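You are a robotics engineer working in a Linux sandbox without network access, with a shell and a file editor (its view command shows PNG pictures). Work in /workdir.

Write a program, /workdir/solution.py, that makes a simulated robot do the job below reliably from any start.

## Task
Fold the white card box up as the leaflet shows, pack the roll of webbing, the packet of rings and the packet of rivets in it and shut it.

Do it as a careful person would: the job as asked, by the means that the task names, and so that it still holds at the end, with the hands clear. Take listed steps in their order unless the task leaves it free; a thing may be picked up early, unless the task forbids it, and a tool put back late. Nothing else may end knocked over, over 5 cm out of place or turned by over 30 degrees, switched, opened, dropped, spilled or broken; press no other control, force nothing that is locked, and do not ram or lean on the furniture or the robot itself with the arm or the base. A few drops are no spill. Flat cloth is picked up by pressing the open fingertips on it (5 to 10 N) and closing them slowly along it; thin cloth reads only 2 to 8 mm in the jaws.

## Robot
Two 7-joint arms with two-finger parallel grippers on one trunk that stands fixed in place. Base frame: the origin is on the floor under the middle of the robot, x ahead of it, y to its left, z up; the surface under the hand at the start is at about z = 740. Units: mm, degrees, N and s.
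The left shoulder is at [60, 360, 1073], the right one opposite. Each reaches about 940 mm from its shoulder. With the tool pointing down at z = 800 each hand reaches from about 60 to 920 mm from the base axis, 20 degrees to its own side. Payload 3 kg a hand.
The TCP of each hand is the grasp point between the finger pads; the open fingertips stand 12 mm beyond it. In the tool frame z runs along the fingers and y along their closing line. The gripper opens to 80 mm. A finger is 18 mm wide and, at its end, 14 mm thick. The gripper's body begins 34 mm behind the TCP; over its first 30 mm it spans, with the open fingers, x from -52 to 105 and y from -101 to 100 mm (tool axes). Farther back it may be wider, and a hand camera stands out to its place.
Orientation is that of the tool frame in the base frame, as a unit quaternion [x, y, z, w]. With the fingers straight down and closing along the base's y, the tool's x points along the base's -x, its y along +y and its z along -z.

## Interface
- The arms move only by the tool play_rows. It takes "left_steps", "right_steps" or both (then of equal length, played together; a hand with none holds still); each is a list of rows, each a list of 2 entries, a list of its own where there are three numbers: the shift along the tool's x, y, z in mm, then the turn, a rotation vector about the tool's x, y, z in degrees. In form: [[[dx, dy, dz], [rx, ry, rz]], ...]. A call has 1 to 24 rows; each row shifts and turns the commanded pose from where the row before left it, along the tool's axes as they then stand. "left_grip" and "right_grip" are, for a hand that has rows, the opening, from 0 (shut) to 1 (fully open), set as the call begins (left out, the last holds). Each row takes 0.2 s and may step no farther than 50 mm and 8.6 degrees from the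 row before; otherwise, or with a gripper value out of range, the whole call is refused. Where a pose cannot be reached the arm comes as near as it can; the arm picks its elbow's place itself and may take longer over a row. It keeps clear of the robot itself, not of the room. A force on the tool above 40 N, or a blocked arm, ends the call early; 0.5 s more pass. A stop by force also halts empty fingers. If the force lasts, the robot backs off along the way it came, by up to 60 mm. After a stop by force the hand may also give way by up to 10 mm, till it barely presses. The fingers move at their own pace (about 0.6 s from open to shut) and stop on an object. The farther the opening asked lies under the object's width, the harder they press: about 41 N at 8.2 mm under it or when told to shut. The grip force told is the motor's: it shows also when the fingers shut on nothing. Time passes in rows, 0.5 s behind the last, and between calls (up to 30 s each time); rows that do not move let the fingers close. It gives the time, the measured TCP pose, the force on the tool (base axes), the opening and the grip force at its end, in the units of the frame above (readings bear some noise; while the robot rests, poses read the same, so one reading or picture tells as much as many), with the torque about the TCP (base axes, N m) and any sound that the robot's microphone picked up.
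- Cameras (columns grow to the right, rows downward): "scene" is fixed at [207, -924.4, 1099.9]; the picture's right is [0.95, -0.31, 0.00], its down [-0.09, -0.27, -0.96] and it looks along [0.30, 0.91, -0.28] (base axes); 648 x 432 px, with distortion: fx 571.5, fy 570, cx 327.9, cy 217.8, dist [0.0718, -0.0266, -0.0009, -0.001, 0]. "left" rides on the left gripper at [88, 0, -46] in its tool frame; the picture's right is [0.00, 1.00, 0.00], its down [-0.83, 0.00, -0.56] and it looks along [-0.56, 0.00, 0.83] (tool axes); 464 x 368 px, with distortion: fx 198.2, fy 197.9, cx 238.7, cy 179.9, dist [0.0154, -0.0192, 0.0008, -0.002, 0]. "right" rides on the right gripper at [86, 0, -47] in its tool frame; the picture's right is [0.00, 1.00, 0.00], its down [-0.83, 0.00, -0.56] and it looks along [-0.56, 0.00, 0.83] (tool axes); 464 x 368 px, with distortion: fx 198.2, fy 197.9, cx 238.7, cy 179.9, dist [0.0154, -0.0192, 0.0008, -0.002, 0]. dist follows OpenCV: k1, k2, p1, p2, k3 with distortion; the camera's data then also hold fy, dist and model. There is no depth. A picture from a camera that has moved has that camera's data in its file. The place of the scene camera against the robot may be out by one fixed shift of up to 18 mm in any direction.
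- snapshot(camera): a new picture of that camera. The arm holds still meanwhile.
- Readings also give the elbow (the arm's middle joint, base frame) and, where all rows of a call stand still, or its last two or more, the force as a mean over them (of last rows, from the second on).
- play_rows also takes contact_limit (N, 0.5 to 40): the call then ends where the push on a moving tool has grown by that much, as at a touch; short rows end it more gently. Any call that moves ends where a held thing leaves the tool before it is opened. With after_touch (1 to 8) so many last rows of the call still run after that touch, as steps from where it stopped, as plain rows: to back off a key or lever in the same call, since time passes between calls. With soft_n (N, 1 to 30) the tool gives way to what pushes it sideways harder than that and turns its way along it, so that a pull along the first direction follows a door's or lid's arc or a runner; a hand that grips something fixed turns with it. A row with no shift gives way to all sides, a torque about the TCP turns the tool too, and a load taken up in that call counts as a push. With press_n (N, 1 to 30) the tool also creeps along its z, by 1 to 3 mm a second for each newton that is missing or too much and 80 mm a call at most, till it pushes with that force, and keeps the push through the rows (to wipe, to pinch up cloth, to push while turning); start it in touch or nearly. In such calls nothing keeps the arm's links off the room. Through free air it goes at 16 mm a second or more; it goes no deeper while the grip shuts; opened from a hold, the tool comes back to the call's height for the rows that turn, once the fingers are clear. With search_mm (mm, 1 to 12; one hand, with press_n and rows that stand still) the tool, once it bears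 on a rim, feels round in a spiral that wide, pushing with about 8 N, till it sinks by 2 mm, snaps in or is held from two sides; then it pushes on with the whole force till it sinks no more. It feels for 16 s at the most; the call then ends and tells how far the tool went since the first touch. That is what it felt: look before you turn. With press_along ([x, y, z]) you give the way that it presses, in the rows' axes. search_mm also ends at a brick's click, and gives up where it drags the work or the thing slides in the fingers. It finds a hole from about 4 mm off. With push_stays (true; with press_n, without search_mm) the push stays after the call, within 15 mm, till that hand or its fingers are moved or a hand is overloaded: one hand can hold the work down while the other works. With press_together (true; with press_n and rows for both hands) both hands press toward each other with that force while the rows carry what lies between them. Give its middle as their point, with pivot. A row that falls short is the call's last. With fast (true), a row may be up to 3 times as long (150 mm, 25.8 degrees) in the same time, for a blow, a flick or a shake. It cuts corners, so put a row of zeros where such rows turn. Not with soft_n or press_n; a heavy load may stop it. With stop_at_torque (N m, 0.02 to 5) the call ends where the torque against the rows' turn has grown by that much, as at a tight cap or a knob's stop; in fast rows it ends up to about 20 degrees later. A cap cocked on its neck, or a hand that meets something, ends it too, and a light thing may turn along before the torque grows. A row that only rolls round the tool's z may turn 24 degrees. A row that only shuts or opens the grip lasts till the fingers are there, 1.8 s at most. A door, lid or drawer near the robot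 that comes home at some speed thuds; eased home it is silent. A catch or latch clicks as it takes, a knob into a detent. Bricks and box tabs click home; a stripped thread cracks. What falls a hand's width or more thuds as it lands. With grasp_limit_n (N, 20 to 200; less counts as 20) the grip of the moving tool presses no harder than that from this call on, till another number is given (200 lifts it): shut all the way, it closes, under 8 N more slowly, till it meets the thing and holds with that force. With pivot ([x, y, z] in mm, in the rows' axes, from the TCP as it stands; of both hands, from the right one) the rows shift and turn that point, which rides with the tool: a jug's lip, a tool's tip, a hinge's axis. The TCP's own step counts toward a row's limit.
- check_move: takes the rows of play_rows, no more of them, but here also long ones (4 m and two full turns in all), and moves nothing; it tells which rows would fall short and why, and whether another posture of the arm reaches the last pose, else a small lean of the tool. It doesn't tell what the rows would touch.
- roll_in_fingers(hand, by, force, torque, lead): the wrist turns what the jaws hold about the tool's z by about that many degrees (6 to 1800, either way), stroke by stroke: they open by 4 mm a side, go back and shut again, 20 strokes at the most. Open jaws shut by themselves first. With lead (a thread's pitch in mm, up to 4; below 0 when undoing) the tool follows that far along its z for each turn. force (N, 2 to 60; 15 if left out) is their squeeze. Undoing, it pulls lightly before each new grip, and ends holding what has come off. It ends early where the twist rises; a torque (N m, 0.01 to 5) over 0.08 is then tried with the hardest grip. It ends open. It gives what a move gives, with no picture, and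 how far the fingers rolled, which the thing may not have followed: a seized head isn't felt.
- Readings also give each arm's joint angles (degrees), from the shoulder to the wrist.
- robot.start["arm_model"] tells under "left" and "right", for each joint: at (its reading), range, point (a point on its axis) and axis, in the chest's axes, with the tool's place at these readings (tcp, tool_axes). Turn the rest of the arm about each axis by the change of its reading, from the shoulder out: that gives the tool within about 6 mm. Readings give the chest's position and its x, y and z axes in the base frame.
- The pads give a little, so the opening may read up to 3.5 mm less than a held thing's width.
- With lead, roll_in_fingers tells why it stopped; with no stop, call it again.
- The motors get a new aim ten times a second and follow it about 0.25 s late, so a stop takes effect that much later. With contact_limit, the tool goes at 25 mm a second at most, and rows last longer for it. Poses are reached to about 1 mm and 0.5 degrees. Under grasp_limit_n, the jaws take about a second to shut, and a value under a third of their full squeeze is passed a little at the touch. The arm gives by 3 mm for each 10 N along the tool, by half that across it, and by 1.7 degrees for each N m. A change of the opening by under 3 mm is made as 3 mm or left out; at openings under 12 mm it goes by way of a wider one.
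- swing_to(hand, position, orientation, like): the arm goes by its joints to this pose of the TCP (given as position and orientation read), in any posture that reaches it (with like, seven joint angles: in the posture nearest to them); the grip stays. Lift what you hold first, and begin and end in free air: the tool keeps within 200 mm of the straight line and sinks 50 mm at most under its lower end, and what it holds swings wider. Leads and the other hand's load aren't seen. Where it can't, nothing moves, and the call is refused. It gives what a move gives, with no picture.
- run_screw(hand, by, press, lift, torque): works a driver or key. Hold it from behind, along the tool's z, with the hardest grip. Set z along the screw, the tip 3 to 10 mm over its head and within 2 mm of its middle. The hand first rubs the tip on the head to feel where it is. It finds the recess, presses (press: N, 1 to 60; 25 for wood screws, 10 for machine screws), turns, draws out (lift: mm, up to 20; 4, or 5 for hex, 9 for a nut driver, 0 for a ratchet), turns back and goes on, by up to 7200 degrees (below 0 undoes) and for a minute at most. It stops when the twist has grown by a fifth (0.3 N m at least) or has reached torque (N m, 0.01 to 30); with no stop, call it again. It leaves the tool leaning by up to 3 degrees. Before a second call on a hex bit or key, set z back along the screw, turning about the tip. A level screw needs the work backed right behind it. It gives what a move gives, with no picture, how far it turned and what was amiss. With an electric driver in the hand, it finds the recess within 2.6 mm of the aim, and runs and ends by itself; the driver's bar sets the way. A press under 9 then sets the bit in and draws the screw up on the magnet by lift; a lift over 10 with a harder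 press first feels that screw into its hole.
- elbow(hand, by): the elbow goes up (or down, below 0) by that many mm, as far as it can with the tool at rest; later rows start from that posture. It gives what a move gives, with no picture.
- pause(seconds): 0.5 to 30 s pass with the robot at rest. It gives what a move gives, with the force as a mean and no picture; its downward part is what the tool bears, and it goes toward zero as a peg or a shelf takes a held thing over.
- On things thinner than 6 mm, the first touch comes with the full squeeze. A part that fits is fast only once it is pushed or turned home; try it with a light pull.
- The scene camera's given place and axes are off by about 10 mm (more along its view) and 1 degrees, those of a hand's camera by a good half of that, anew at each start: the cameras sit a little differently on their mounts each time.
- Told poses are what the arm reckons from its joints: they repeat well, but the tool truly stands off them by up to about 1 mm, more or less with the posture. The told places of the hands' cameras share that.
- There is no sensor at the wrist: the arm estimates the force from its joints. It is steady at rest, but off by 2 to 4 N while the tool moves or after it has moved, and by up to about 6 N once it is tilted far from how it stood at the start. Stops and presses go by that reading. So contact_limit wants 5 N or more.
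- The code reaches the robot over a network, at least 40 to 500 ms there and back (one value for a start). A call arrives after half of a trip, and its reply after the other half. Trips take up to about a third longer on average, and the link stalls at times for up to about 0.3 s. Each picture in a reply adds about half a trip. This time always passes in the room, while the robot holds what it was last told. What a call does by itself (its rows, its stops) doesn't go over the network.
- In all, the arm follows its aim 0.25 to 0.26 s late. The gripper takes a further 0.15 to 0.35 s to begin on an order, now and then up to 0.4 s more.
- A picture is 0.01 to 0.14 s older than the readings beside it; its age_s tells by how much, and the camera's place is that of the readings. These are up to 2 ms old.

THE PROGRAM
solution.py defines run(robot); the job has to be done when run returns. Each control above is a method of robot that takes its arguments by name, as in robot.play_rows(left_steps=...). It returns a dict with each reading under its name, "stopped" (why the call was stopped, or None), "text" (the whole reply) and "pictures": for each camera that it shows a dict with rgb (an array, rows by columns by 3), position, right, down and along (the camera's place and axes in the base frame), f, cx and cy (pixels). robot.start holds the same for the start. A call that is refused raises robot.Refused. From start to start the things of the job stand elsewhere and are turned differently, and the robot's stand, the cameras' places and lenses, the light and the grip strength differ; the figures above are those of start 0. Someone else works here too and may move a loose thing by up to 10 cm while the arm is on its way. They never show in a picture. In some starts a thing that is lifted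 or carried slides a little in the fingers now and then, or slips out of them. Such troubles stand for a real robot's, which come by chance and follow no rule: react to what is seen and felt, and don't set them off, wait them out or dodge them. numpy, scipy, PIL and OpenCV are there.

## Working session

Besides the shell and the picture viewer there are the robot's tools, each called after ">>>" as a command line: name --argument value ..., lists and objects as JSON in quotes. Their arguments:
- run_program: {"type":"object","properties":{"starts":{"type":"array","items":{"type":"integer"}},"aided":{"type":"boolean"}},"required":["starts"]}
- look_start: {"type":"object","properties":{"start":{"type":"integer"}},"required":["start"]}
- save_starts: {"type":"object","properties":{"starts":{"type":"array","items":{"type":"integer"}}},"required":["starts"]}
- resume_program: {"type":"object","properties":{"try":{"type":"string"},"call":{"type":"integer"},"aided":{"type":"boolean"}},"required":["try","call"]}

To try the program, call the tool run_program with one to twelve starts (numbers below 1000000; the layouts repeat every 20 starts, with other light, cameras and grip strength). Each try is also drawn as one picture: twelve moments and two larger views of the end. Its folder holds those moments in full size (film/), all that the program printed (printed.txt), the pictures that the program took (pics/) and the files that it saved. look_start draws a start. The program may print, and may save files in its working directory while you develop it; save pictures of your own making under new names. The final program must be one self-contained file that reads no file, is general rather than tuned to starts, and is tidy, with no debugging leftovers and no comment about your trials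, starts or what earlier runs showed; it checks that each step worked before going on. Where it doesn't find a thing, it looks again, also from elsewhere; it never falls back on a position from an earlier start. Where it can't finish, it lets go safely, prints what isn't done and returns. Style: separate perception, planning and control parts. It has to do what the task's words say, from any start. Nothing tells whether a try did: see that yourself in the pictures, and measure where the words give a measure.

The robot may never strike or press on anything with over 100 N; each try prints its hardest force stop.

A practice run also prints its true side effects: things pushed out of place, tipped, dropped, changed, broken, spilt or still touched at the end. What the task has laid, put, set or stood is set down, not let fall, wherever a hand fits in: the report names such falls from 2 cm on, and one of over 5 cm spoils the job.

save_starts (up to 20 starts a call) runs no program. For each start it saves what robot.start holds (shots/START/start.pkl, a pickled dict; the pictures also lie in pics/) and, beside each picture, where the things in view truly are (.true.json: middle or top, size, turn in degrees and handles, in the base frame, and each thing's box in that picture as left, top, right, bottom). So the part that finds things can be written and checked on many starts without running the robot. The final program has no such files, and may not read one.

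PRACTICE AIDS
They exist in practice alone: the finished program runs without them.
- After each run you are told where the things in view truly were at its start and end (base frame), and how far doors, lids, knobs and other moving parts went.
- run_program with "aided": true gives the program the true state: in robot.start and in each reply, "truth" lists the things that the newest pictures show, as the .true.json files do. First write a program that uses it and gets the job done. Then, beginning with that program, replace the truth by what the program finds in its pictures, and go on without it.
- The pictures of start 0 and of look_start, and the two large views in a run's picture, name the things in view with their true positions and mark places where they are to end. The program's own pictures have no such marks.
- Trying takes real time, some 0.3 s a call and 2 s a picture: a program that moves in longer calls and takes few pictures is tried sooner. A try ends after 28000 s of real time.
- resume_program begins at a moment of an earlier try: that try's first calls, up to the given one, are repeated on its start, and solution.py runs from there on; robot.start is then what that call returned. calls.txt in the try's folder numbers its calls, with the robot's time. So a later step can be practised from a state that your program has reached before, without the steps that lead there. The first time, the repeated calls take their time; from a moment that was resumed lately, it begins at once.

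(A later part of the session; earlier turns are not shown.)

>>> run_program --starts '[4,5,6,7,9,10,13,19]' --aided true

```text
start 4: the program ran to its end; ended at 1429 s after 591 calls; force stops 4, the hardest at 46 N; side effects: none; picture: runs/103_start4/film.png
truly, at the start (base frame, mm): white card box middle [475.0, 110.0, 741.0], turned 157.0 degrees; roll of webbing middle [356.0, -367.0, 750.0], turned 50.0 degrees; white card box inside top [474.0, 108.0, 743.0], turned 157.0 degrees; packet of rings middle [470.0, -269.0, 750.0], turned 89.0 degrees; packet of rivets middle [663.0, 385.0, 750.0], turned 170.0 degrees; white card box front wall middle [518.0, 213.0, 741.0], turned to -0.0 degrees (shut 90.0, open 0.0); white card box wall top middle [530.0, 240.0, 741.0], turned to -0.0 degrees (shut 90.0, open 0.0); white card box right front ear middle [411.0, 259.0, 741.0], turned to -0.0 degrees (shut 90.0, open 0.0); white card box inner wall middle [541.0, 266.0, 741.0], turned to -0.0 degrees (shut 90.0, open 0.0); white card box right side middle [367.0, 155.0, 741.0], turned to 0.0 degrees (shut 90.0, open 0.0); white card box left front ear middle [626.0, 168.0, 741.0], turned to -0.0 degrees (shut 90.0, open 0.0); white card box left side middle [583.0, 64.0, 741.0], turned to 0.0 degrees (shut 90.0, open 0.0); white card box back wall middle [431.0, 6.0, 741.0], turned to -0.0 degrees (shut 90.0, open 0.0); white card box right back ear middle [324.0, 52.0, 741.0], turned to 0.0 degrees (shut 90.0, open 0.0); white card box left lid wing middle [487.0, -137.0, 741.0], turned to 0.0 degrees (shut 90.0, open 0.0); white card box left back ear middle [539.0, -39.0, 741.0], turned to 0.0 degrees (shut 90.0, open 0.0)
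truly, at the end (base frame, mm): white card box inside top [461.0, 103.0, 743.0], turned -168.0 degrees; white card box wall top middle [443.0, 187.0, 793.0], turned to 83.8 degrees (shut 90.0, open 0.0); white card box front wall middle [443.0, 190.0, 767.0], turned to 89.5 degrees (shut 90.0, open 0.0); white card box inner wall middle [444.0, 183.0, 768.0], turned to 95.4 degrees (shut 90.0, open 0.0); white card box lid flap middle [445.0, 178.0, 768.0], turned to 86.2 degrees (shut 90.0, open 0.0); white card box left side middle [550.0, 124.0, 767.0], turned to 89.9 degrees (shut 90.0, open 0.0); white card box lid middle [462.0, 98.0, 791.0], turned to 93.6 degrees (shut 90.0, open 0.0); white card box left lid wing middle [546.0, 119.0, 771.0], turned to 92.6 degrees (shut 90.0, open 0.0); white card box right lid wing middle [378.0, 83.0, 771.0], turned to 93.2 degrees (shut 90.0, open 0.0); white card box right side middle [372.0, 86.0, 767.0], turned to 90.1 degrees (shut 90.0, open 0.0); white card box left back ear middle [540.0, 37.0, 767.0], turned to 89.6 degrees (shut 90.0, open 0.0); white card box back wall middle [479.0, 19.0, 767.0], turned to 87.6 degrees (shut 90.0, open 0.0); suitcase wheel middle [500.0, -695.0, 746.0], turned -90.0 degrees; suitcase wheel middle [595.0, -695.0, 746.0], turned -90.0 degrees; axle pin middle [410.0, -720.0, 766.0], turned -90.0 degrees; calculator middle [870.0, 400.0, 750.0], turned -98.0 degrees
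truly, parts that move: white card box front wall turns from 90 (shut) to 0 (open) degrees: -0 at the start, -0.1 to 90.6 on the way, 89.5 at the end; white card box wall top turns from 90 (shut) to 0 (open) degrees: -0 at the start, -0.5 to 84.7 on the way, 83.8 at the end; white card box right front ear turns from 90 (shut) to 0 (open) degrees: -0 at the start, -46.8 to 163 on the way, 89.6 at the end; white card box inner wall turns from 90 (shut) to 0 (open) degrees: -0 at the start, -0 to 125.3 on the way, 95.4 at the end; white card box right side turns from 90 (shut) to 0 (open) degrees: 0 at the start, 0 to 153.4 on the way, 90.1 at the end; white card box left front ear turns from 90 (shut) to 0 (open) degrees: -0 at the start, -47 to 165.3 on the way, 89.6 at the end; white card box left side turns from 90 (shut) to 0 (open) degrees: 0 at the start, 0 to 153 on the way, 89.9 at the end; white card box back wall turns from 90 (shut) to 0 (open) degrees: -0 at the start, -0.3 to 90.5 on the way, 87.6 at the end
[217] STOP ['latch', 'pinch_walls', 'work'] stopped in row 2 (right hand): the force on the tool passed its limit at 40 N (the readings are from after the stop); the commanded pose is 
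[219] STOP ['latch', 'pinch_walls', 'work'] stopped in row 2 (left hand): the held thing left the tool; the commanded pose is now the measured one
[221] STOP ['latch', 'pinch_walls', 'work'] stopped in row 1 (left hand): the held thing left the tool; the commanded pose is now the measured one
locking the front wall: stopped in row 1 (left hand): the held thing left the tool; the commanded pose is now the measured one
[259] STOP ['latch', 'pinch_walls', 'work'] stopped in row 3 (left hand): the force on the tool passed its limit at 44 N (the readings are from after the stop); the commanded pose is n
[261] STOP ['latch', 'pinch_walls', 'work'] stopped in row 5 (left hand): the force on the tool passed its limit at 46 N (the readings are from after the stop); the commanded pose is n
[263] STOP ['latch', 'pinch_walls', 'work'] stopped in row 5 (left hand): the force on the tool passed its limit at 46 N (the readings are from after the stop); the commanded pose is n
locking the front wall: stopped in row 5 (left hand): the force on the tool passed its limit at 46 N (the readings are from after the stop); the commanded pose is now the measured one
[294] STOP ['roll_front', 'latch', 'work'] stopped in row 3 (left hand): the held thing left the tool; the commanded pose is now the measured one
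DONE

start 5: the program ran to its end; ended at 682 s after 357 calls; force stops 1, the hardest at 44 N; side effects: none; picture: runs/103_start5/film.png
truly, at the start (base frame, mm): white card box middle [440.0, -10.0, 741.0], turned 12.0 degrees; roll of webbing middle [361.0, -285.0, 750.0], turned 133.0 degrees; white card box inside top [440.0, -9.0, 743.0], turned 12.0 degrees; packet of rings middle [471.0, -335.0, 750.0], turned -102.0 degrees; packet of rivets middle [576.0, 431.0, 750.0], turned 141.0 degrees; white card box right back ear middle [531.0, 124.0, 741.0], turned to 0.0 degrees (shut 90.0, open 0.0); leaflet middle [742.0, 150.0, 873.0], turned -101.0 degrees; white card box inner wall middle [476.0, -176.0, 741.0], turned to -0.0 degrees (shut 90.0, open 0.0); white card box right lid wing middle [497.0, 230.0, 741.0], turned to 0.0 degrees (shut 90.0, open 0.0); white card box back wall middle [416.0, 99.0, 741.0], turned to -0.0 degrees (shut 90.0, open 0.0); white card box right side middle [555.0, 15.0, 741.0], turned to 0.0 degrees (shut 90.0, open 0.0); white card box wall top middle [470.0, -148.0, 741.0], turned to -0.0 degrees (shut 90.0, open 0.0); white card box lid middle [393.0, 204.0, 741.0], turned to 0.0 degrees (shut 90.0, open 0.0); white card box right front ear middle [579.0, -95.0, 741.0], turned to -0.0 degrees (shut 90.0, open 0.0); white card box front wall middle [464.0, -120.0, 741.0], turned to -0.0 degrees (shut 90.0, open 0.0); stapler arm middle [850.0, -381.0, 781.0], turned to -0.0 degrees (shut 0.0, open 9.0)
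truly, at the end (base frame, mm): white card box middle [340.0, -104.0, 742.0], turned -5.0 degrees; roll of webbing middle [411.0, -440.0, 750.0], turned 133.0 degrees; white card box inside top [340.0, -102.0, 743.0], turned -5.0 degrees; packet of rings middle [515.0, -377.0, 750.0], turned -102.0 degrees; packet of rivets middle [576.0, 431.0, 750.0], turned 141.0 degrees; white card box lid middle [360.0, 114.0, 741.0], turned to 0.0 degrees (shut 90.0, open 0.0); white card box left lid wing middle [254.0, 127.0, 742.0], turned to 0.2 degrees (shut 90.0, open 0.0); white card box lid flap middle [370.0, 216.0, 742.0], turned to 0.2 degrees (shut 90.0, open 0.0); white card box right lid wing middle [446.0, 110.0, 761.0], turned to 94.6 degrees (shut 90.0, open 0.0); white card box back wall middle [350.0, 8.0, 742.0], turned to -0.0 degrees (shut 90.0, open 0.0); white card box left back ear middle [285.0, -14.0, 767.0], turned to 86.7 degrees (shut 90.0, open 0.0); white card box right back ear middle [411.0, -26.0, 767.0], turned to 87.1 degrees (shut 90.0, open 0.0); white card box right front ear middle [394.0, -193.0, 767.0], turned to 89.6 degrees (shut 90.0, open 0.0); white card box wall top middle [332.0, -187.0, 793.0], turned to 84.3 degrees (shut 90.0, open 0.0); white card box right side middle [431.0, -112.0, 767.0], turned to 90.0 degrees (shut 90.0, open 0.0); white card box front wall middle [332.0, -191.0, 767.0], turned to 89.5 degrees (shut 90.0, open 0.0)
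truly, parts that move: white card box right back ear turns from 90 (shut) to 0 (open) degrees: 0 at the start, -53.6 to 164.4 on the way, 87.1 at the end; white card box inner wall turns from 90 (shut) to 0 (open) degrees: -0 at the start, -0 to 138.9 on the way, 94.8 at the end; white card box right lid wing turns from 90 (shut) to 0 (open) degrees: 0 at the start, 0 to 170 on the way, 94.6 at the end; white card box back wall turns from 90 (shut) to 0 (open) degrees: -0 at the start, -0.2 to 1.8 on the way, -0 at the end; white card box right side turns from 90 (shut) to 0 (open) degrees: 0 at the start, 0 to 153.3 on the way, 90 at the end; white card box wall top turns from 90 (shut) to 0 (open) degrees: -0 at the start, -0.6 to 85.2 on the way, 84.3 at the end; white card box lid turns from 90 (shut) to 0 (open) degrees: 0 at the start, -0.1 to 0.2 on the way, 0 at the end; white card box right front ear turns from 90 (shut) to 0 (open) degrees: -0 at the start, -46.7 to 165.3 on the way, 89.6 at the end
t hand out of reach, approached as far as the arm can: row 1 (row 1: the arm would meet the robot's body; short by 14.0 mm and 3.0 degree
folding the far wing: left hand out of reach, approached as far as the arm can: row 1 (row 1: the arm would meet the robot's body; short by 14.0 mm and 3.0 degrees)
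END folding the far wing GiveUp no success in folding the far wing
[349] STOP ['rest', 'lift_off', 'work'] left hand out of reach, approached as far as the arm can: row 1 (row 1: the arm would meet the robot's body; short by 14.0 mm and 3.0 degree
[350] STOP ['rest', 'lift_off', 'work'] left hand out of reach, approached as far as the arm can: row 1 (row 1: the arm would meet the robot's body; short by 14.0 mm and 3.0 degree
[351] STOP ['rest', 'lift_off', 'work'] left hand out of reach, approached as far as the arm can: row 1 (row 1: the arm would meet the robot's body; short by 14.0 mm and 3.0 degree
drawing the hands back: left hand out of reach, approached as far as the arm can: row 1 (row 1: the arm would meet the robot's body; short by 14.0 mm and 3.0 degrees)
[352] STOP ['rest', 'lift_off', 'work'] left hand out of reach, approached as far as the arm can: row 1 (row 1: the arm would meet the robot's body; short by 14.0 mm and 3.0 degree
[353] STOP ['rest', 'lift_off', 'work'] left hand out of reach, approached as far as the arm can: row 1 (row 1: the arm would meet the robot's body; short by 14.0 mm and 3.0 degree
[354] STOP ['rest', 'lift_off', 'work'] left hand out of reach, approached as far as the arm can: row 1 (row 1: the arm would meet the robot's body; short by 14.0 mm and 3.0 degree
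drawing the hands back: left hand out of reach, approached as far as the arm can: row 1 (row 1: the arm would meet the robot's body; short by 14.0 mm and 3.0 degrees)
[355] STOP ['rest', 'lift_off', 'work'] left hand out of reach, approached as far as the arm can: row 1 (row 1: the arm would meet the robot's body; short by 14.0 mm and 3.0 degree
[356] STOP ['rest', 'lift_off', 'work'] left hand out of reach, approached as far as the arm can: row 1 (row 1: the arm would meet the robot's body; short by 14.0 mm and 3.0 degree
[357] STOP ['rest', 'lift_off', 'work'] left hand out of reach, approached as far as the arm can: row 1 (row 1: the arm would meet the robot's body; short by 14.0 mm and 3.0 degree
drawing the hands back: left hand out of reach, approached as far as the arm can: row 1 (row 1: the arm would meet the robot's body; short by 14.0 mm and 3.0 degrees)

start 6: the program ran to its end; ended at 1284 s after 660 calls; force stops 2, the hardest at 40 N; side effects: none; picture: runs/103_start6/film.png
truly, at the start (base frame, mm): white card box middle [396.0, -14.0, 741.0], turned -25.0 degrees; roll of webbing middle [352.0, -341.0, 750.0], turned -60.0 degrees; white card box inside top [396.0, -12.0, 743.0], turned -25.0 degrees; packet of rings middle [508.0, -335.0, 750.0], turned -51.0 degrees; packet of rivets middle [310.0, 304.0, 750.0], turned -151.0 degrees; leaflet middle [738.0, 109.0, 873.0], turned -86.0 degrees; white card box right lid wing middle [587.0, 142.0, 741.0], turned to 0.0 degrees (shut 90.0, open 0.0); white card box lid middle [489.0, 184.0, 741.0], turned to 0.0 degrees (shut 90.0, open 0.0); white card box right back ear middle [549.0, 37.0, 741.0], turned to 0.0 degrees (shut 90.0, open 0.0); white card box lid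 flap middle [533.0, 277.0, 741.0], turned to 0.0 degrees (shut 90.0, open 0.0); white card box back wall middle [444.0, 88.0, 741.0], turned to -0.0 degrees (shut 90.0, open 0.0); white card box left lid wing middle [394.0, 233.0, 741.0], turned to 0.0 degrees (shut 90.0, open 0.0); white card box right side middle [501.0, -64.0, 741.0], turned to 0.0 degrees (shut 90.0, open 0.0); white card box right front ear middle [453.0, -165.0, 741.0], turned to -0.0 degrees (shut 90.0, open 0.0); white card box left back ear middle [338.0, 137.0, 741.0], turned to 0.0 degrees (shut 90.0, open 0.0); white card box inner wall middle [323.0, -167.0, 741.0], turned to -0.0 degrees (shut 90.0, open 0.0)
truly, at the end (base frame, mm): white card box middle [420.0, -112.0, 741.0], turned -7.0 degrees; white card box inside top [421.0, -110.0, 743.0], turned -7.0 degrees; packet of rings middle [426.0, -60.0, 753.0], turned -7.0 degrees; packet of rivets middle [455.0, -141.0, 753.0], turned 173.0 degrees; white card box wall top middle [410.0, -195.0, 793.0], turned to 81.1 degrees (shut 90.0, open 0.0); white card box front wall middle [410.0, -198.0, 767.0], turned to 89.5 degrees (shut 90.0, open 0.0); white card box inner wall middle [411.0, -191.0, 768.0], turned to 98.0 degrees (shut 90.0, open 0.0); white card box lid flap middle [411.0, -186.0, 770.0], turned to 86.7 degrees (shut 90.0, open 0.0); white card box right side middle [511.0, -123.0, 767.0], turned to 89.5 degrees (shut 90.0, open 0.0); white card box right lid wing middle [506.0, -118.0, 772.0], turned to 93.6 degrees (shut 90.0, open 0.0); white card box lid middle [421.0, -105.0, 792.0], turned to 93.1 degrees (shut 90.0, open 0.0); white card box left lid wing middle [336.0, -97.0, 772.0], turned to 94.7 degrees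 (shut 90.0, open 0.0); suitcase wheel middle [450.0, -645.0, 746.0], turned -90.0 degrees; white card box left side middle [329.0, -100.0, 767.0], turned to 89.5 degrees (shut 90.0, open 0.0); suitcase wheel middle [545.0, -645.0, 746.0], turned -90.0 degrees; white card box right back ear middle [493.0, -37.0, 767.0], turned to 89.4 degrees (shut 90.0, open 0.0)
truly, parts that move: white card box right lid wing turns from 90 (shut) to 0 (open) degrees: 0 at the start, 0 to 167.3 on the way, 93.6 at the end; white card box lid turns from 90 (shut) to 0 (open) degrees: 0 at the start, -0.6 to 93.1 on the way, 93.1 at the end; white card box right back ear turns from 90 (shut) to 0 (open) degrees: 0 at the start, -53.6 to 165 on the way, 89.4 at the end; white card box lid flap turns from 90 (shut) to 0 (open) degrees: 0 at the start, 0 to 146.3 on the way, 86.7 at the end; white card box back wall turns from 90 (shut) to 0 (open) degrees: -0 at the start, -0.2 to 90.5 on the way, 87.6 at the end; white card box left lid wing turns from 90 (shut) to 0 (open) degrees: 0 at the start, 0 to 169.4 on the way, 94.7 at the end; white card box right side turns from 90 (shut) to 0 (open) degrees: 0 at the start, 0 to 153.2 on the way, 89.5 at the end; white card box right front ear turns from 90 (shut) to 0 (open) degrees: -0 at the start, -46.7 to 164.6 on the way, 89.6 at the end
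locking the front wall: the tabs do not click home
packing the packet of rings: the fingers missed the packet of rings
[627] STOP ['close_lid', 'lay_lid_over', 'work'] stopped in row 5 (right hand): the force on the tool passed its limit at 40 N (the readings are from after the stop); the commanded pose is 
DONE

start 7: the program ran to its end; ended at 1096 s after 548 calls; force stops 0; side effects: none; picture: runs/103_start7/film.png
truly, at the start (base frame, mm): white card box middle [582.0, -99.0, 741.0], turned 151.0 degrees; roll of webbing middle [550.0, -554.0, 750.0], turned 112.0 degrees; white card box inside top [581.0, -100.0, 743.0], turned 151.0 degrees; packet of rings middle [828.0, -370.0, 750.0], turned 88.0 degrees; packet of rivets middle [477.0, 284.0, 750.0], turned -169.0 degrees; white card box lid middle [477.0, -291.0, 741.0], turned to 0.0 degrees (shut 90.0, open 0.0); white card box lid flap middle [427.0, -381.0, 741.0], turned to 0.0 degrees (shut 90.0, open 0.0); white card box left lid wing middle [569.0, -346.0, 741.0], turned to 0.0 degrees (shut 90.0, open 0.0); white card box right front ear middle [534.0, 56.0, 741.0], turned to -0.0 degrees (shut 90.0, open 0.0); white card box right lid wing middle [381.0, -243.0, 741.0], turned to 0.0 degrees (shut 90.0, open 0.0); white card box back wall middle [528.0, -197.0, 741.0], turned to -0.0 degrees (shut 90.0, open 0.0); white card box left back ear middle [631.0, -253.0, 741.0], turned to 0.0 degrees (shut 90.0, open 0.0); white card box right side middle [479.0, -43.0, 741.0], turned to 0.0 degrees (shut 90.0, open 0.0); white card box wall top middle [650.0, 25.0, 741.0], turned to -0.0 degrees (shut 90.0, open 0.0); white card box front wall middle [636.0, -1.0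, 741.0], turned to -0.0 degrees (shut 90.0, open 0.0); white card box inner wall middle [664.0, 50.0, 741.0], turned to -0.0 degrees (shut 90.0, open 0.0)
truly, at the end (base frame, mm): white card box inside top [547.0, 106.0, 743.0], turned -168.0 degrees; white card box wall top middle [529.0, 190.0, 793.0], turned to 82.1 degrees (shut 90.0, open 0.0); white card box front wall middle [528.0, 193.0, 767.0], turned to 89.5 degrees (shut 90.0, open 0.0); white card box inner wall middle [530.0, 186.0, 768.0], turned to 97.0 degrees (shut 90.0, open 0.0); white card box lid flap middle [531.0, 181.0, 768.0], turned to 86.3 degrees (shut 90.0, open 0.0); white card box lid middle [548.0, 101.0, 791.0], turned to 93.4 degrees (shut 90.0, open 0.0); white card box right lid wing middle [464.0, 86.0, 771.0], turned to 94.3 degrees (shut 90.0, open 0.0); white card box right side middle [457.0, 89.0, 767.0], turned to 89.6 degrees (shut 90.0, open 0.0); white card box left lid wing middle [631.0, 122.0, 771.0], turned to 93.6 degrees (shut 90.0, open 0.0); white card box left side middle [636.0, 127.0, 767.0], turned to 89.6 degrees (shut 90.0, open 0.0); white card box back wall middle [565.0, 22.0, 767.0], turned to 87.6 degrees (shut 90.0, open 0.0); suitcase wheel middle [600.0, -695.0, 746.0], turned -90.0 degrees; axle pin middle [510.0, -720.0, 766.0], turned -90.0 degrees; suitcase wheel middle [695.0, -695.0, 746.0], turned -90.0 degrees
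truly, parts that move: white card box lid turns from 90 (shut) to 0 (open) degrees: 0 at the start, -0.6 to 93.4 on the way, 93.4 at the end; white card box lid flap turns from 90 (shut) to 0 (open) degrees: 0 at the start, 0 to 145.5 on the way, 86.3 at the end; white card box left lid wing turns from 90 (shut) to 0 (open) degrees: 0 at the start, 0 to 168.8 on the way, 93.6 at the end; white card box right front ear turns from 90 (shut) to 0 (open) degrees: -0 at the start, -47 to 166.4 on the way, 89.6 at the end; white card box right lid wing turns from 90 (shut) to 0 (open) degrees: 0 at the start, 0 to 170.2 on the way, 94.3 at the end; white card box back wall turns from 90 (shut) to 0 (open) degrees: -0 at the start, -0.4 to 90.5 on the way, 87.6 at the end; white card box left back ear turns from 90 (shut) to 0 (open) degrees: 0 at the start, -51.8 to 163.5 on the way, 89.4 at the end; white card box right side turns from 90 (shut) to 0 (open) degrees: 0 at the start, 0 to 153.3 on the way, 89.6 at the end
[217] STOP ['roll_front', 'latch', 'work'] stopped in row 3 (left hand): the held thing left the tool; the commanded pose is now the measured one
[220] STOP ['roll_front', 'latch', 'work'] stopped in row 3 (left hand): the held thing left the tool; the commanded pose is now the measured one
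packing the packet of rivets: the fingers missed the packet of rivets
DONE

start 9: the program ran to its end; ended at 1255 s after 588 calls; force stops 1, the hardest at 40 N; side effects: none; picture: runs/103_start9/film.png
truly, at the start (base frame, mm): white card box middle [450.0, -105.0, 741.0], turned 10.0 degrees; roll of webbing middle [370.0, -407.0, 750.0], turned -75.0 degrees; white card box inside top [450.0, -103.0, 743.0], turned 10.0 degrees; packet of rings middle [594.0, -337.0, 750.0], turned 15.0 degrees; packet of rivets middle [372.0, 300.0, 750.0], turned -141.0 degrees; leaflet middle [755.0, -32.0, 873.0], turned -102.0 degrees; white card box right back ear middle [547.0, 25.0, 741.0], turned to 0.0 degrees (shut 90.0, open 0.0); white card box right side middle [565.0, -85.0, 741.0], turned to 0.0 degrees (shut 90.0, open 0.0); white card box right lid wing middle [518.0, 133.0, 741.0], turned to 0.0 degrees (shut 90.0, open 0.0); white card box inner wall middle [478.0, -272.0, 741.0], turned to -0.0 degrees (shut 90.0, open 0.0); white card box wall top middle [474.0, -244.0, 741.0], turned to -0.0 degrees (shut 90.0, open 0.0); white card box back wall middle [431.0, 6.0, 741.0], turned to -0.0 degrees (shut 90.0, open 0.0); white card box front wall middle [469.0, -215.0, 741.0], turned to -0.0 degrees (shut 90.0, open 0.0); white card box left front ear middle [353.0, -235.0, 741.0], turned to -0.0 degrees (shut 90.0, open 0.0); white card box lid middle [413.0, 112.0, 741.0], turned to 0.0 degrees (shut 90.0, open 0.0); white card box right front ear middle [584.0, -196.0, 741.0], turned to -0.0 degrees (shut 90.0, open 0.0)
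truly, at the end (base frame, mm): white card box middle [442.0, -109.0, 741.0], turned -11.0 degrees; white card box inside top [443.0, -107.0, 743.0], turned -11.0 degrees; packet of rings middle [452.0, -57.0, 753.0], turned -11.0 degrees; packet of rivets middle [474.0, -136.0, 753.0], turned 169.0 degrees; white card box wall top middle [426.0, -191.0, 793.0], turned to 80.6 degrees (shut 90.0, open 0.0); white card box front wall middle [425.0, -194.0, 767.0], turned to 89.5 degrees (shut 90.0, open 0.0); white card box inner wall middle [427.0, -187.0, 769.0], turned to 98.5 degrees (shut 90.0, open 0.0); white card box lid flap middle [428.0, -183.0, 771.0], turned to 87.3 degrees (shut 90.0, open 0.0); white card box right lid wing middle [528.0, -122.0, 773.0], turned to 92.2 degrees (shut 90.0, open 0.0); white card box right side middle [532.0, -127.0, 767.0], turned to 89.5 degrees (shut 90.0, open 0.0); white card box lid middle [444.0, -102.0, 793.0], turned to 92.4 degrees (shut 90.0, open 0.0); white card box left lid wing middle [359.0, -88.0, 773.0], turned to 92.7 degrees (shut 90.0, open 0.0); white card box left side middle [352.0, -91.0, 767.0], turned to 89.5 degrees (shut 90.0, open 0.0); white card box right back ear middle [521.0, -39.0, 767.0], turned to 89.4 degrees (shut 90.0, open 0.0); white card box back wall middle [459.0, -23.0, 767.0], turned to 87.5 degrees (shut 90.0, open 0.0); white card box left back ear middle [397.0, -15.0, 767.0], turned to 89.4 degrees (shut 90.0, open 0.0)
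truly, parts that move: white card box right back ear turns from 90 (shut) to 0 (open) degrees: 0 at the start, -53.4 to 163.3 on the way, 89.4 at the end; white card box right side turns from 90 (shut) to 0 (open) degrees: 0 at the start, 0 to 153.2 on the way, 89.5 at the end; white card box right lid wing turns from 90 (shut) to 0 (open) degrees: 0 at the start, 0 to 168.6 on the way, 92.2 at the end; white card box inner wall turns from 90 (shut) to 0 (open) degrees: -0 at the start, -0 to 132.4 on the way, 98.5 at the end; white card box wall top turns from 90 (shut) to 0 (open) degrees: -0 at the start, -0.6 to 81.9 on the way, 80.6 at the end; white card box back wall turns from 90 (shut) to 0 (open) degrees: -0 at the start, -0.1 to 90.5 on the way, 87.5 at the end; white card box front wall turns from 90 (shut) to 0 (open) degrees: -0 at the start, -0.1 to 90.6 on the way, 89.5 at the end; white card box left front ear turns from 90 (shut) to 0 (open) degrees: -0 at the start, -45.8 to 164.8 on the way, 89.6 at the end
DONE

start 10: the program ran to its end; ended at 1080 s after 551 calls; force stops 2, the hardest at 40 N; side effects: none; picture: runs/103_start10/film.png
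truly, at the start (base frame, mm): white card box middle [459.0, -1.0, 741.0], turned -14.0 degrees; roll of webbing middle [361.0, -244.0, 750.0], turned 73.0 degrees; white card box inside top [460.0, 1.0, 743.0], turned -14.0 degrees; packet of rings middle [588.0, -314.0, 750.0], turned 98.0 degrees; packet of rivets middle [395.0, 379.0, 750.0], turned 104.0 degrees; white card box lid middle [513.0, 212.0, 741.0], turned to 0.0 degrees (shut 90.0, open 0.0); white card box lid flap middle [539.0, 311.0, 741.0], turned to 0.0 degrees (shut 90.0, open 0.0); white card box right lid wing middle [618.0, 188.0, 741.0], turned to 0.0 degrees (shut 90.0, open 0.0); white card box left lid wing middle [411.0, 241.0, 741.0], turned to 0.0 degrees (shut 90.0, open 0.0); white card box back wall middle [487.0, 108.0, 741.0], turned to -0.0 degrees (shut 90.0, open 0.0); white card box right back ear middle [600.0, 79.0, 741.0], turned to 0.0 degrees (shut 90.0, open 0.0); white card box right front ear middle [545.0, -139.0, 741.0], turned to -0.0 degrees (shut 90.0, open 0.0); white card box inner wall middle [417.0, -165.0, 741.0], turned to -0.0 degrees (shut 90.0, open 0.0); white card box wall top middle [424.0, -138.0, 741.0], turned to -0.0 degrees (shut 90.0, open 0.0); white card box front wall middle [431.0, -110.0, 741.0], turned to -0.0 degrees (shut 90.0, open 0.0); white card box left back ear middle [373.0, 136.0, 741.0], turned to 0.0 degrees (shut 90.0, open 0.0)
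truly, at the end (base frame, mm): white card box middle [456.0, -106.0, 741.0], turned -7.0 degrees; white card box inside top [456.0, -104.0, 743.0], turned -7.0 degrees; packet of rings middle [462.0, -56.0, 753.0], turned -7.0 degrees; packet of rivets middle [490.0, -133.0, 753.0], turned 173.0 degrees; white card box wall top middle [445.0, -189.0, 793.0], turned to 79.7 degrees (shut 90.0, open 0.0); white card box front wall middle [445.0, -192.0, 767.0], turned to 89.5 degrees (shut 90.0, open 0.0); white card box inner wall middle [446.0, -185.0, 769.0], turned to 99.4 degrees (shut 90.0, open 0.0); white card box lid flap middle [446.0, -181.0, 771.0], turned to 87.2 degrees (shut 90.0, open 0.0); white card box lid middle [456.0, -99.0, 792.0], turned to 92.5 degrees (shut 90.0, open 0.0); white card box right lid wing middle [541.0, -113.0, 773.0], turned to 92.7 degrees (shut 90.0, open 0.0); white card box right side middle [547.0, -117.0, 767.0], turned to 89.6 degrees (shut 90.0, open 0.0); white card box left lid wing middle [371.0, -92.0, 773.0], turned to 94.7 degrees (shut 90.0, open 0.0); white card box left side middle [365.0, -95.0, 767.0], turned to 89.8 degrees (shut 90.0, open 0.0); white card box right back ear middle [528.0, -31.0, 767.0], turned to 89.4 degrees (shut 90.0, open 0.0); white card box back wall middle [466.0, -19.0, 767.0], turned to 87.5 degrees (shut 90.0, open 0.0); suitcase wheel middle [450.0, -695.0, 746.0], turned -90.0 degrees
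truly, parts that move: white card box lid turns from 90 (shut) to 0 (open) degrees: 0 at the start, -0.6 to 92.5 on the way, 92.5 at the end; white card box lid flap turns from 90 (shut) to 0 (open) degrees: 0 at the start, 0 to 145.8 on the way, 87.2 at the end; white card box right lid wing turns from 90 (shut) to 0 (open) degrees: 0 at the start, 0 to 166.3 on the way, 92.7 at the end; white card box left lid wing turns from 90 (shut) to 0 (open) degrees: 0 at the start, 0 to 170.2 on the way, 94.7 at the end; white card box back wall turns from 90 (shut) to 0 (open) degrees: -0 at the start, -0.1 to 90.5 on the way, 87.5 at the end; white card box right back ear turns from 90 (shut) to 0 (open) degrees: 0 at the start, -53.6 to 163.6 on the way, 89.4 at the end; white card box right front ear turns from 90 (shut) to 0 (open) degrees: -0 at the start, -46.8 to 165.6 on the way, 89.6 at the end; white card box inner wall turns from 90 (shut) to 0 (open) degrees: -0 at the start, -0 to 130.1 on the way, 99.4 at the end
[71] STOP ['stroke', 'bite', 'work'] stopped in row 7 (right hand): the force on the tool passed its limit at 40 N (the readings are from after the stop); the commanded pose is 
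[228] STOP ['__enter__', 'pinching', 'work'] stopped in row 1 (left hand): the force on the tool passed its limit at 40 N (the readings are from after the stop); the commanded pose is n
DONE

start 13: the program ran to its end; ended at 1161 s after 594 calls; force stops 0; side effects: none; picture: runs/103_start13/film.png
truly, at the start (base frame, mm): white card box middle [481.0, -237.0, 741.0], turned 11.0 degrees; roll of webbing middle [401.0, -491.0, 750.0], turned 87.0 degrees; white card box inside top [481.0, -235.0, 743.0], turned 11.0 degrees; packet of rings middle [605.0, -533.0, 750.0], turned 63.0 degrees; packet of rivets middle [580.0, 285.0, 750.0], turned 132.0 degrees; white card box left front ear middle [386.0, -368.0, 741.0], turned to -0.0 degrees (shut 90.0, open 0.0); white card box right lid wing middle [545.0, 2.0, 741.0], turned to 0.0 degrees (shut 90.0, open 0.0); leaflet middle [800.0, -132.0, 873.0], turned -91.0 degrees; white card box left side middle [366.0, -258.0, 741.0], turned to 0.0 degrees (shut 90.0, open 0.0); white card box wall top middle [507.0, -375.0, 741.0], turned to -0.0 degrees (shut 90.0, open 0.0); white card box front wall middle [501.0, -347.0, 741.0], turned to -0.0 degrees (shut 90.0, open 0.0); white card box right back ear middle [576.0, -105.0, 741.0], turned to 0.0 degrees (shut 90.0, open 0.0); white card box inner wall middle [512.0, -403.0, 741.0], turned to -0.0 degrees (shut 90.0, open 0.0); white card box lid middle [441.0, -21.0, 741.0], turned to 0.0 degrees (shut 90.0, open 0.0); white card box lid flap middle [422.0, 80.0, 741.0], turned to 0.0 degrees (shut 90.0, open 0.0); white card box back wall middle [460.0, -126.0, 741.0], turned to -0.0 degrees (shut 90.0, open 0.0)
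truly, at the end (base frame, mm): white card box middle [472.0, -110.0, 741.0], turned -12.0 degrees; white card box inside top [472.0, -109.0, 743.0], turned -12.0 degrees; packet of rings middle [483.0, -58.0, 753.0], turned -12.0 degrees; packet of rivets middle [506.0, -139.0, 753.0], turned 168.0 degrees; white card box wall top middle [455.0, -192.0, 793.0], turned to 83.4 degrees (shut 90.0, open 0.0); white card box front wall middle [454.0, -195.0, 767.0], turned to 89.5 degrees (shut 90.0, open 0.0); white card box inner wall middle [456.0, -188.0, 768.0], turned to 95.8 degrees (shut 90.0, open 0.0); white card box lid flap middle [457.0, -184.0, 770.0], turned to 86.8 degrees (shut 90.0, open 0.0); white card box lid middle [473.0, -103.0, 792.0], turned to 92.9 degrees (shut 90.0, open 0.0); white card box right lid wing middle [557.0, -124.0, 772.0], turned to 93.3 degrees (shut 90.0, open 0.0); white card box right side middle [562.0, -129.0, 767.0], turned to 89.5 degrees (shut 90.0, open 0.0); white card box left lid wing middle [389.0, -89.0, 772.0], turned to 95.1 degrees (shut 90.0, open 0.0); white card box left side middle [382.0, -92.0, 767.0], turned to 89.5 degrees (shut 90.0, open 0.0); white card box right back ear middle [551.0, -41.0, 767.0], turned to 89.4 degrees (shut 90.0, open 0.0); white card box back wall middle [490.0, -25.0, 767.0], turned to 87.6 degrees (shut 90.0, open 0.0); white card box left back ear middle [427.0, -16.0, 767.0], turned to 89.4 degrees (shut 90.0, open 0.0)
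truly, parts that move: white card box left front ear turns from 90 (shut) to 0 (open) degrees: -0 at the start, -45.4 to 163.8 on the way, 89.6 at the end; white card box right lid wing turns from 90 (shut) to 0 (open) degrees: 0 at the start, 0 to 167.7 on the way, 93.3 at the end; white card box left side turns from 90 (shut) to 0 (open) degrees: 0 at the start, 0 to 153 on the way, 89.5 at the end; white card box wall top turns from 90 (shut) to 0 (open) degrees: -0 at the start, -0.5 to 84.8 on the way, 83.4 at the end; white card box front wall turns from 90 (shut) to 0 (open) degrees: -0 at the start, -0.1 to 90.6 on the way, 89.5 at the end; white card box right back ear turns from 90 (shut) to 0 (open) degrees: 0 at the start, -53.3 to 164.1 on the way, 89.4 at the end; white card box inner wall turns from 90 (shut) to 0 (open) degrees: -0 at the start, -0 to 129.8 on the way, 95.8 at the end; white card box lid turns from 90 (shut) to 0 (open) degrees: 0 at the start, -0.6 to 93 on the way, 92.9 at the end
DONE

start 19: the program ran to its end; ended at 1078 s after 523 calls; force stops 0; side effects: none; picture: runs/103_start19/film.png
truly, at the start (base frame, mm): white card box middle [678.0, -32.0, 741.0], turned 24.0 degrees; roll of webbing middle [613.0, -278.0, 750.0], turned 178.0 degrees; white card box inside top [677.0, -30.0, 743.0], turned 24.0 degrees; packet of rings middle [663.0, -436.0, 750.0], turned -146.0 degrees; packet of rivets middle [634.0, 392.0, 750.0], turned -47.0 degrees; white card box left lid wing middle [490.0, 128.0, 741.0], turned to 0.0 degrees (shut 90.0, open 0.0); white card box lid middle [589.0, 169.0, 741.0], turned to -0.0 degrees (shut 90.0, open 0.0); white card box left back ear middle [526.0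, 23.0, 741.0], turned to 0.0 degrees (shut 90.0, open 0.0); white card box back wall middle [632.0, 71.0, 741.0], turned to -0.0 degrees (shut 90.0, open 0.0); white card box lid flap middle [548.0, 262.0, 741.0], turned to -0.0 degrees (shut 90.0, open 0.0); white card box left front ear middle [616.0, -182.0, 741.0], turned to -0.0 degrees (shut 90.0, open 0.0); white card box right lid wing middle [685.0, 215.0, 741.0], turned to 0.0 degrees (shut 90.0, open 0.0); white card box left side middle [571.0, -79.0, 741.0], turned to 0.0 degrees (shut 90.0, open 0.0); white card box right back ear middle [740.0, 118.0, 741.0], turned to 0.0 degrees (shut 90.0, open 0.0); white card box inner wall middle [746.0, -187.0, 741.0], turned to -0.0 degrees (shut 90.0, open 0.0); white card box wall top middle [735.0, -161.0, 741.0], turned to -0.0 degrees (shut 90.0, open 0.0)
truly, at the end (base frame, mm): white card box middle [586.0, -105.0, 741.0], turned -12.0 degrees; packet of rings middle [598.0, -55.0, 753.0], turned 168.0 degrees; packet of rivets middle [618.0, -136.0, 753.0], turned -11.0 degrees; white card box wall top middle [568.0, -187.0, 793.0], turned to 84.6 degrees (shut 90.0, open 0.0); white card box front wall middle [568.0, -190.0, 767.0], turned to 89.5 degrees (shut 90.0, open 0.0); white card box inner wall middle [569.0, -183.0, 768.0], turned to 94.6 degrees (shut 90.0, open 0.0); white card box lid flap middle [570.0, -179.0, 768.0], turned to 86.1 degrees (shut 90.0, open 0.0); white card box lid middle [587.0, -98.0, 791.0], turned to 93.7 degrees (shut 90.0, open 0.0); white card box left side middle [496.0, -86.0, 767.0], turned to 89.8 degrees (shut 90.0, open 0.0); white card box left lid wing middle [503.0, -83.0, 771.0], turned to 93.5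 degrees (shut 90.0, open 0.0); white card box right lid wing middle [671.0, -119.0, 771.0], turned to 93.8 degrees (shut 90.0, open 0.0); white card box right side middle [675.0, -124.0, 767.0], turned to 89.6 degrees (shut 90.0, open 0.0); white card box left back ear middle [542.0, -10.0, 767.0], turned to 89.5 degrees (shut 90.0, open 0.0); white card box back wall middle [604.0, -19.0, 767.0], turned to 87.6 degrees (shut 90.0, open 0.0); white card box right back ear middle [665.0, -37.0, 767.0], turned to 89.4 degrees (shut 90.0, open 0.0); axle pin middle [610.0, -720.0, 766.0], turned -90.0 degrees
truly, parts that move: white card box left lid wing turns from 90 (shut) to 0 (open) degrees: 0 at the start, 0 to 168.4 on the way, 93.5 at the end; white card box lid turns from 90 (shut) to 0 (open) degrees: -0 at the start, -0.6 to 93.7 on the way, 93.7 at the end; white card box left back ear turns from 90 (shut) to 0 (open) degrees: 0 at the start, -50.6 to 166 on the way, 89.5 at the end; white card box back wall turns from 90 (shut) to 0 (open) degrees: -0 at the start, -0.4 to 90.5 on the way, 87.6 at the end; white card box lid flap turns from 90 (shut) to 0 (open) degrees: -0 at the start, -0 to 144.4 on the way, 86.1 at the end; white card box left front ear turns from 90 (shut) to 0 (open) degrees: -0 at the start, -46.7 to 165.7 on the way, 89.6 at the end; white card box right lid wing turns from 90 (shut) to 0 (open) degrees: 0 at the start, 0 to 167.3 on the way, 93.8 at the end; white card box left side turns from 90 (shut) to 0 (open) degrees: 0 at the start, 0 to 152.4 on the way, 89.8 at the end
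[234] STOP ['roll_front', 'latch', 'work'] stopped in row 3 (right hand): the held thing left the tool; the commanded pose is now the measured one
DONE
```

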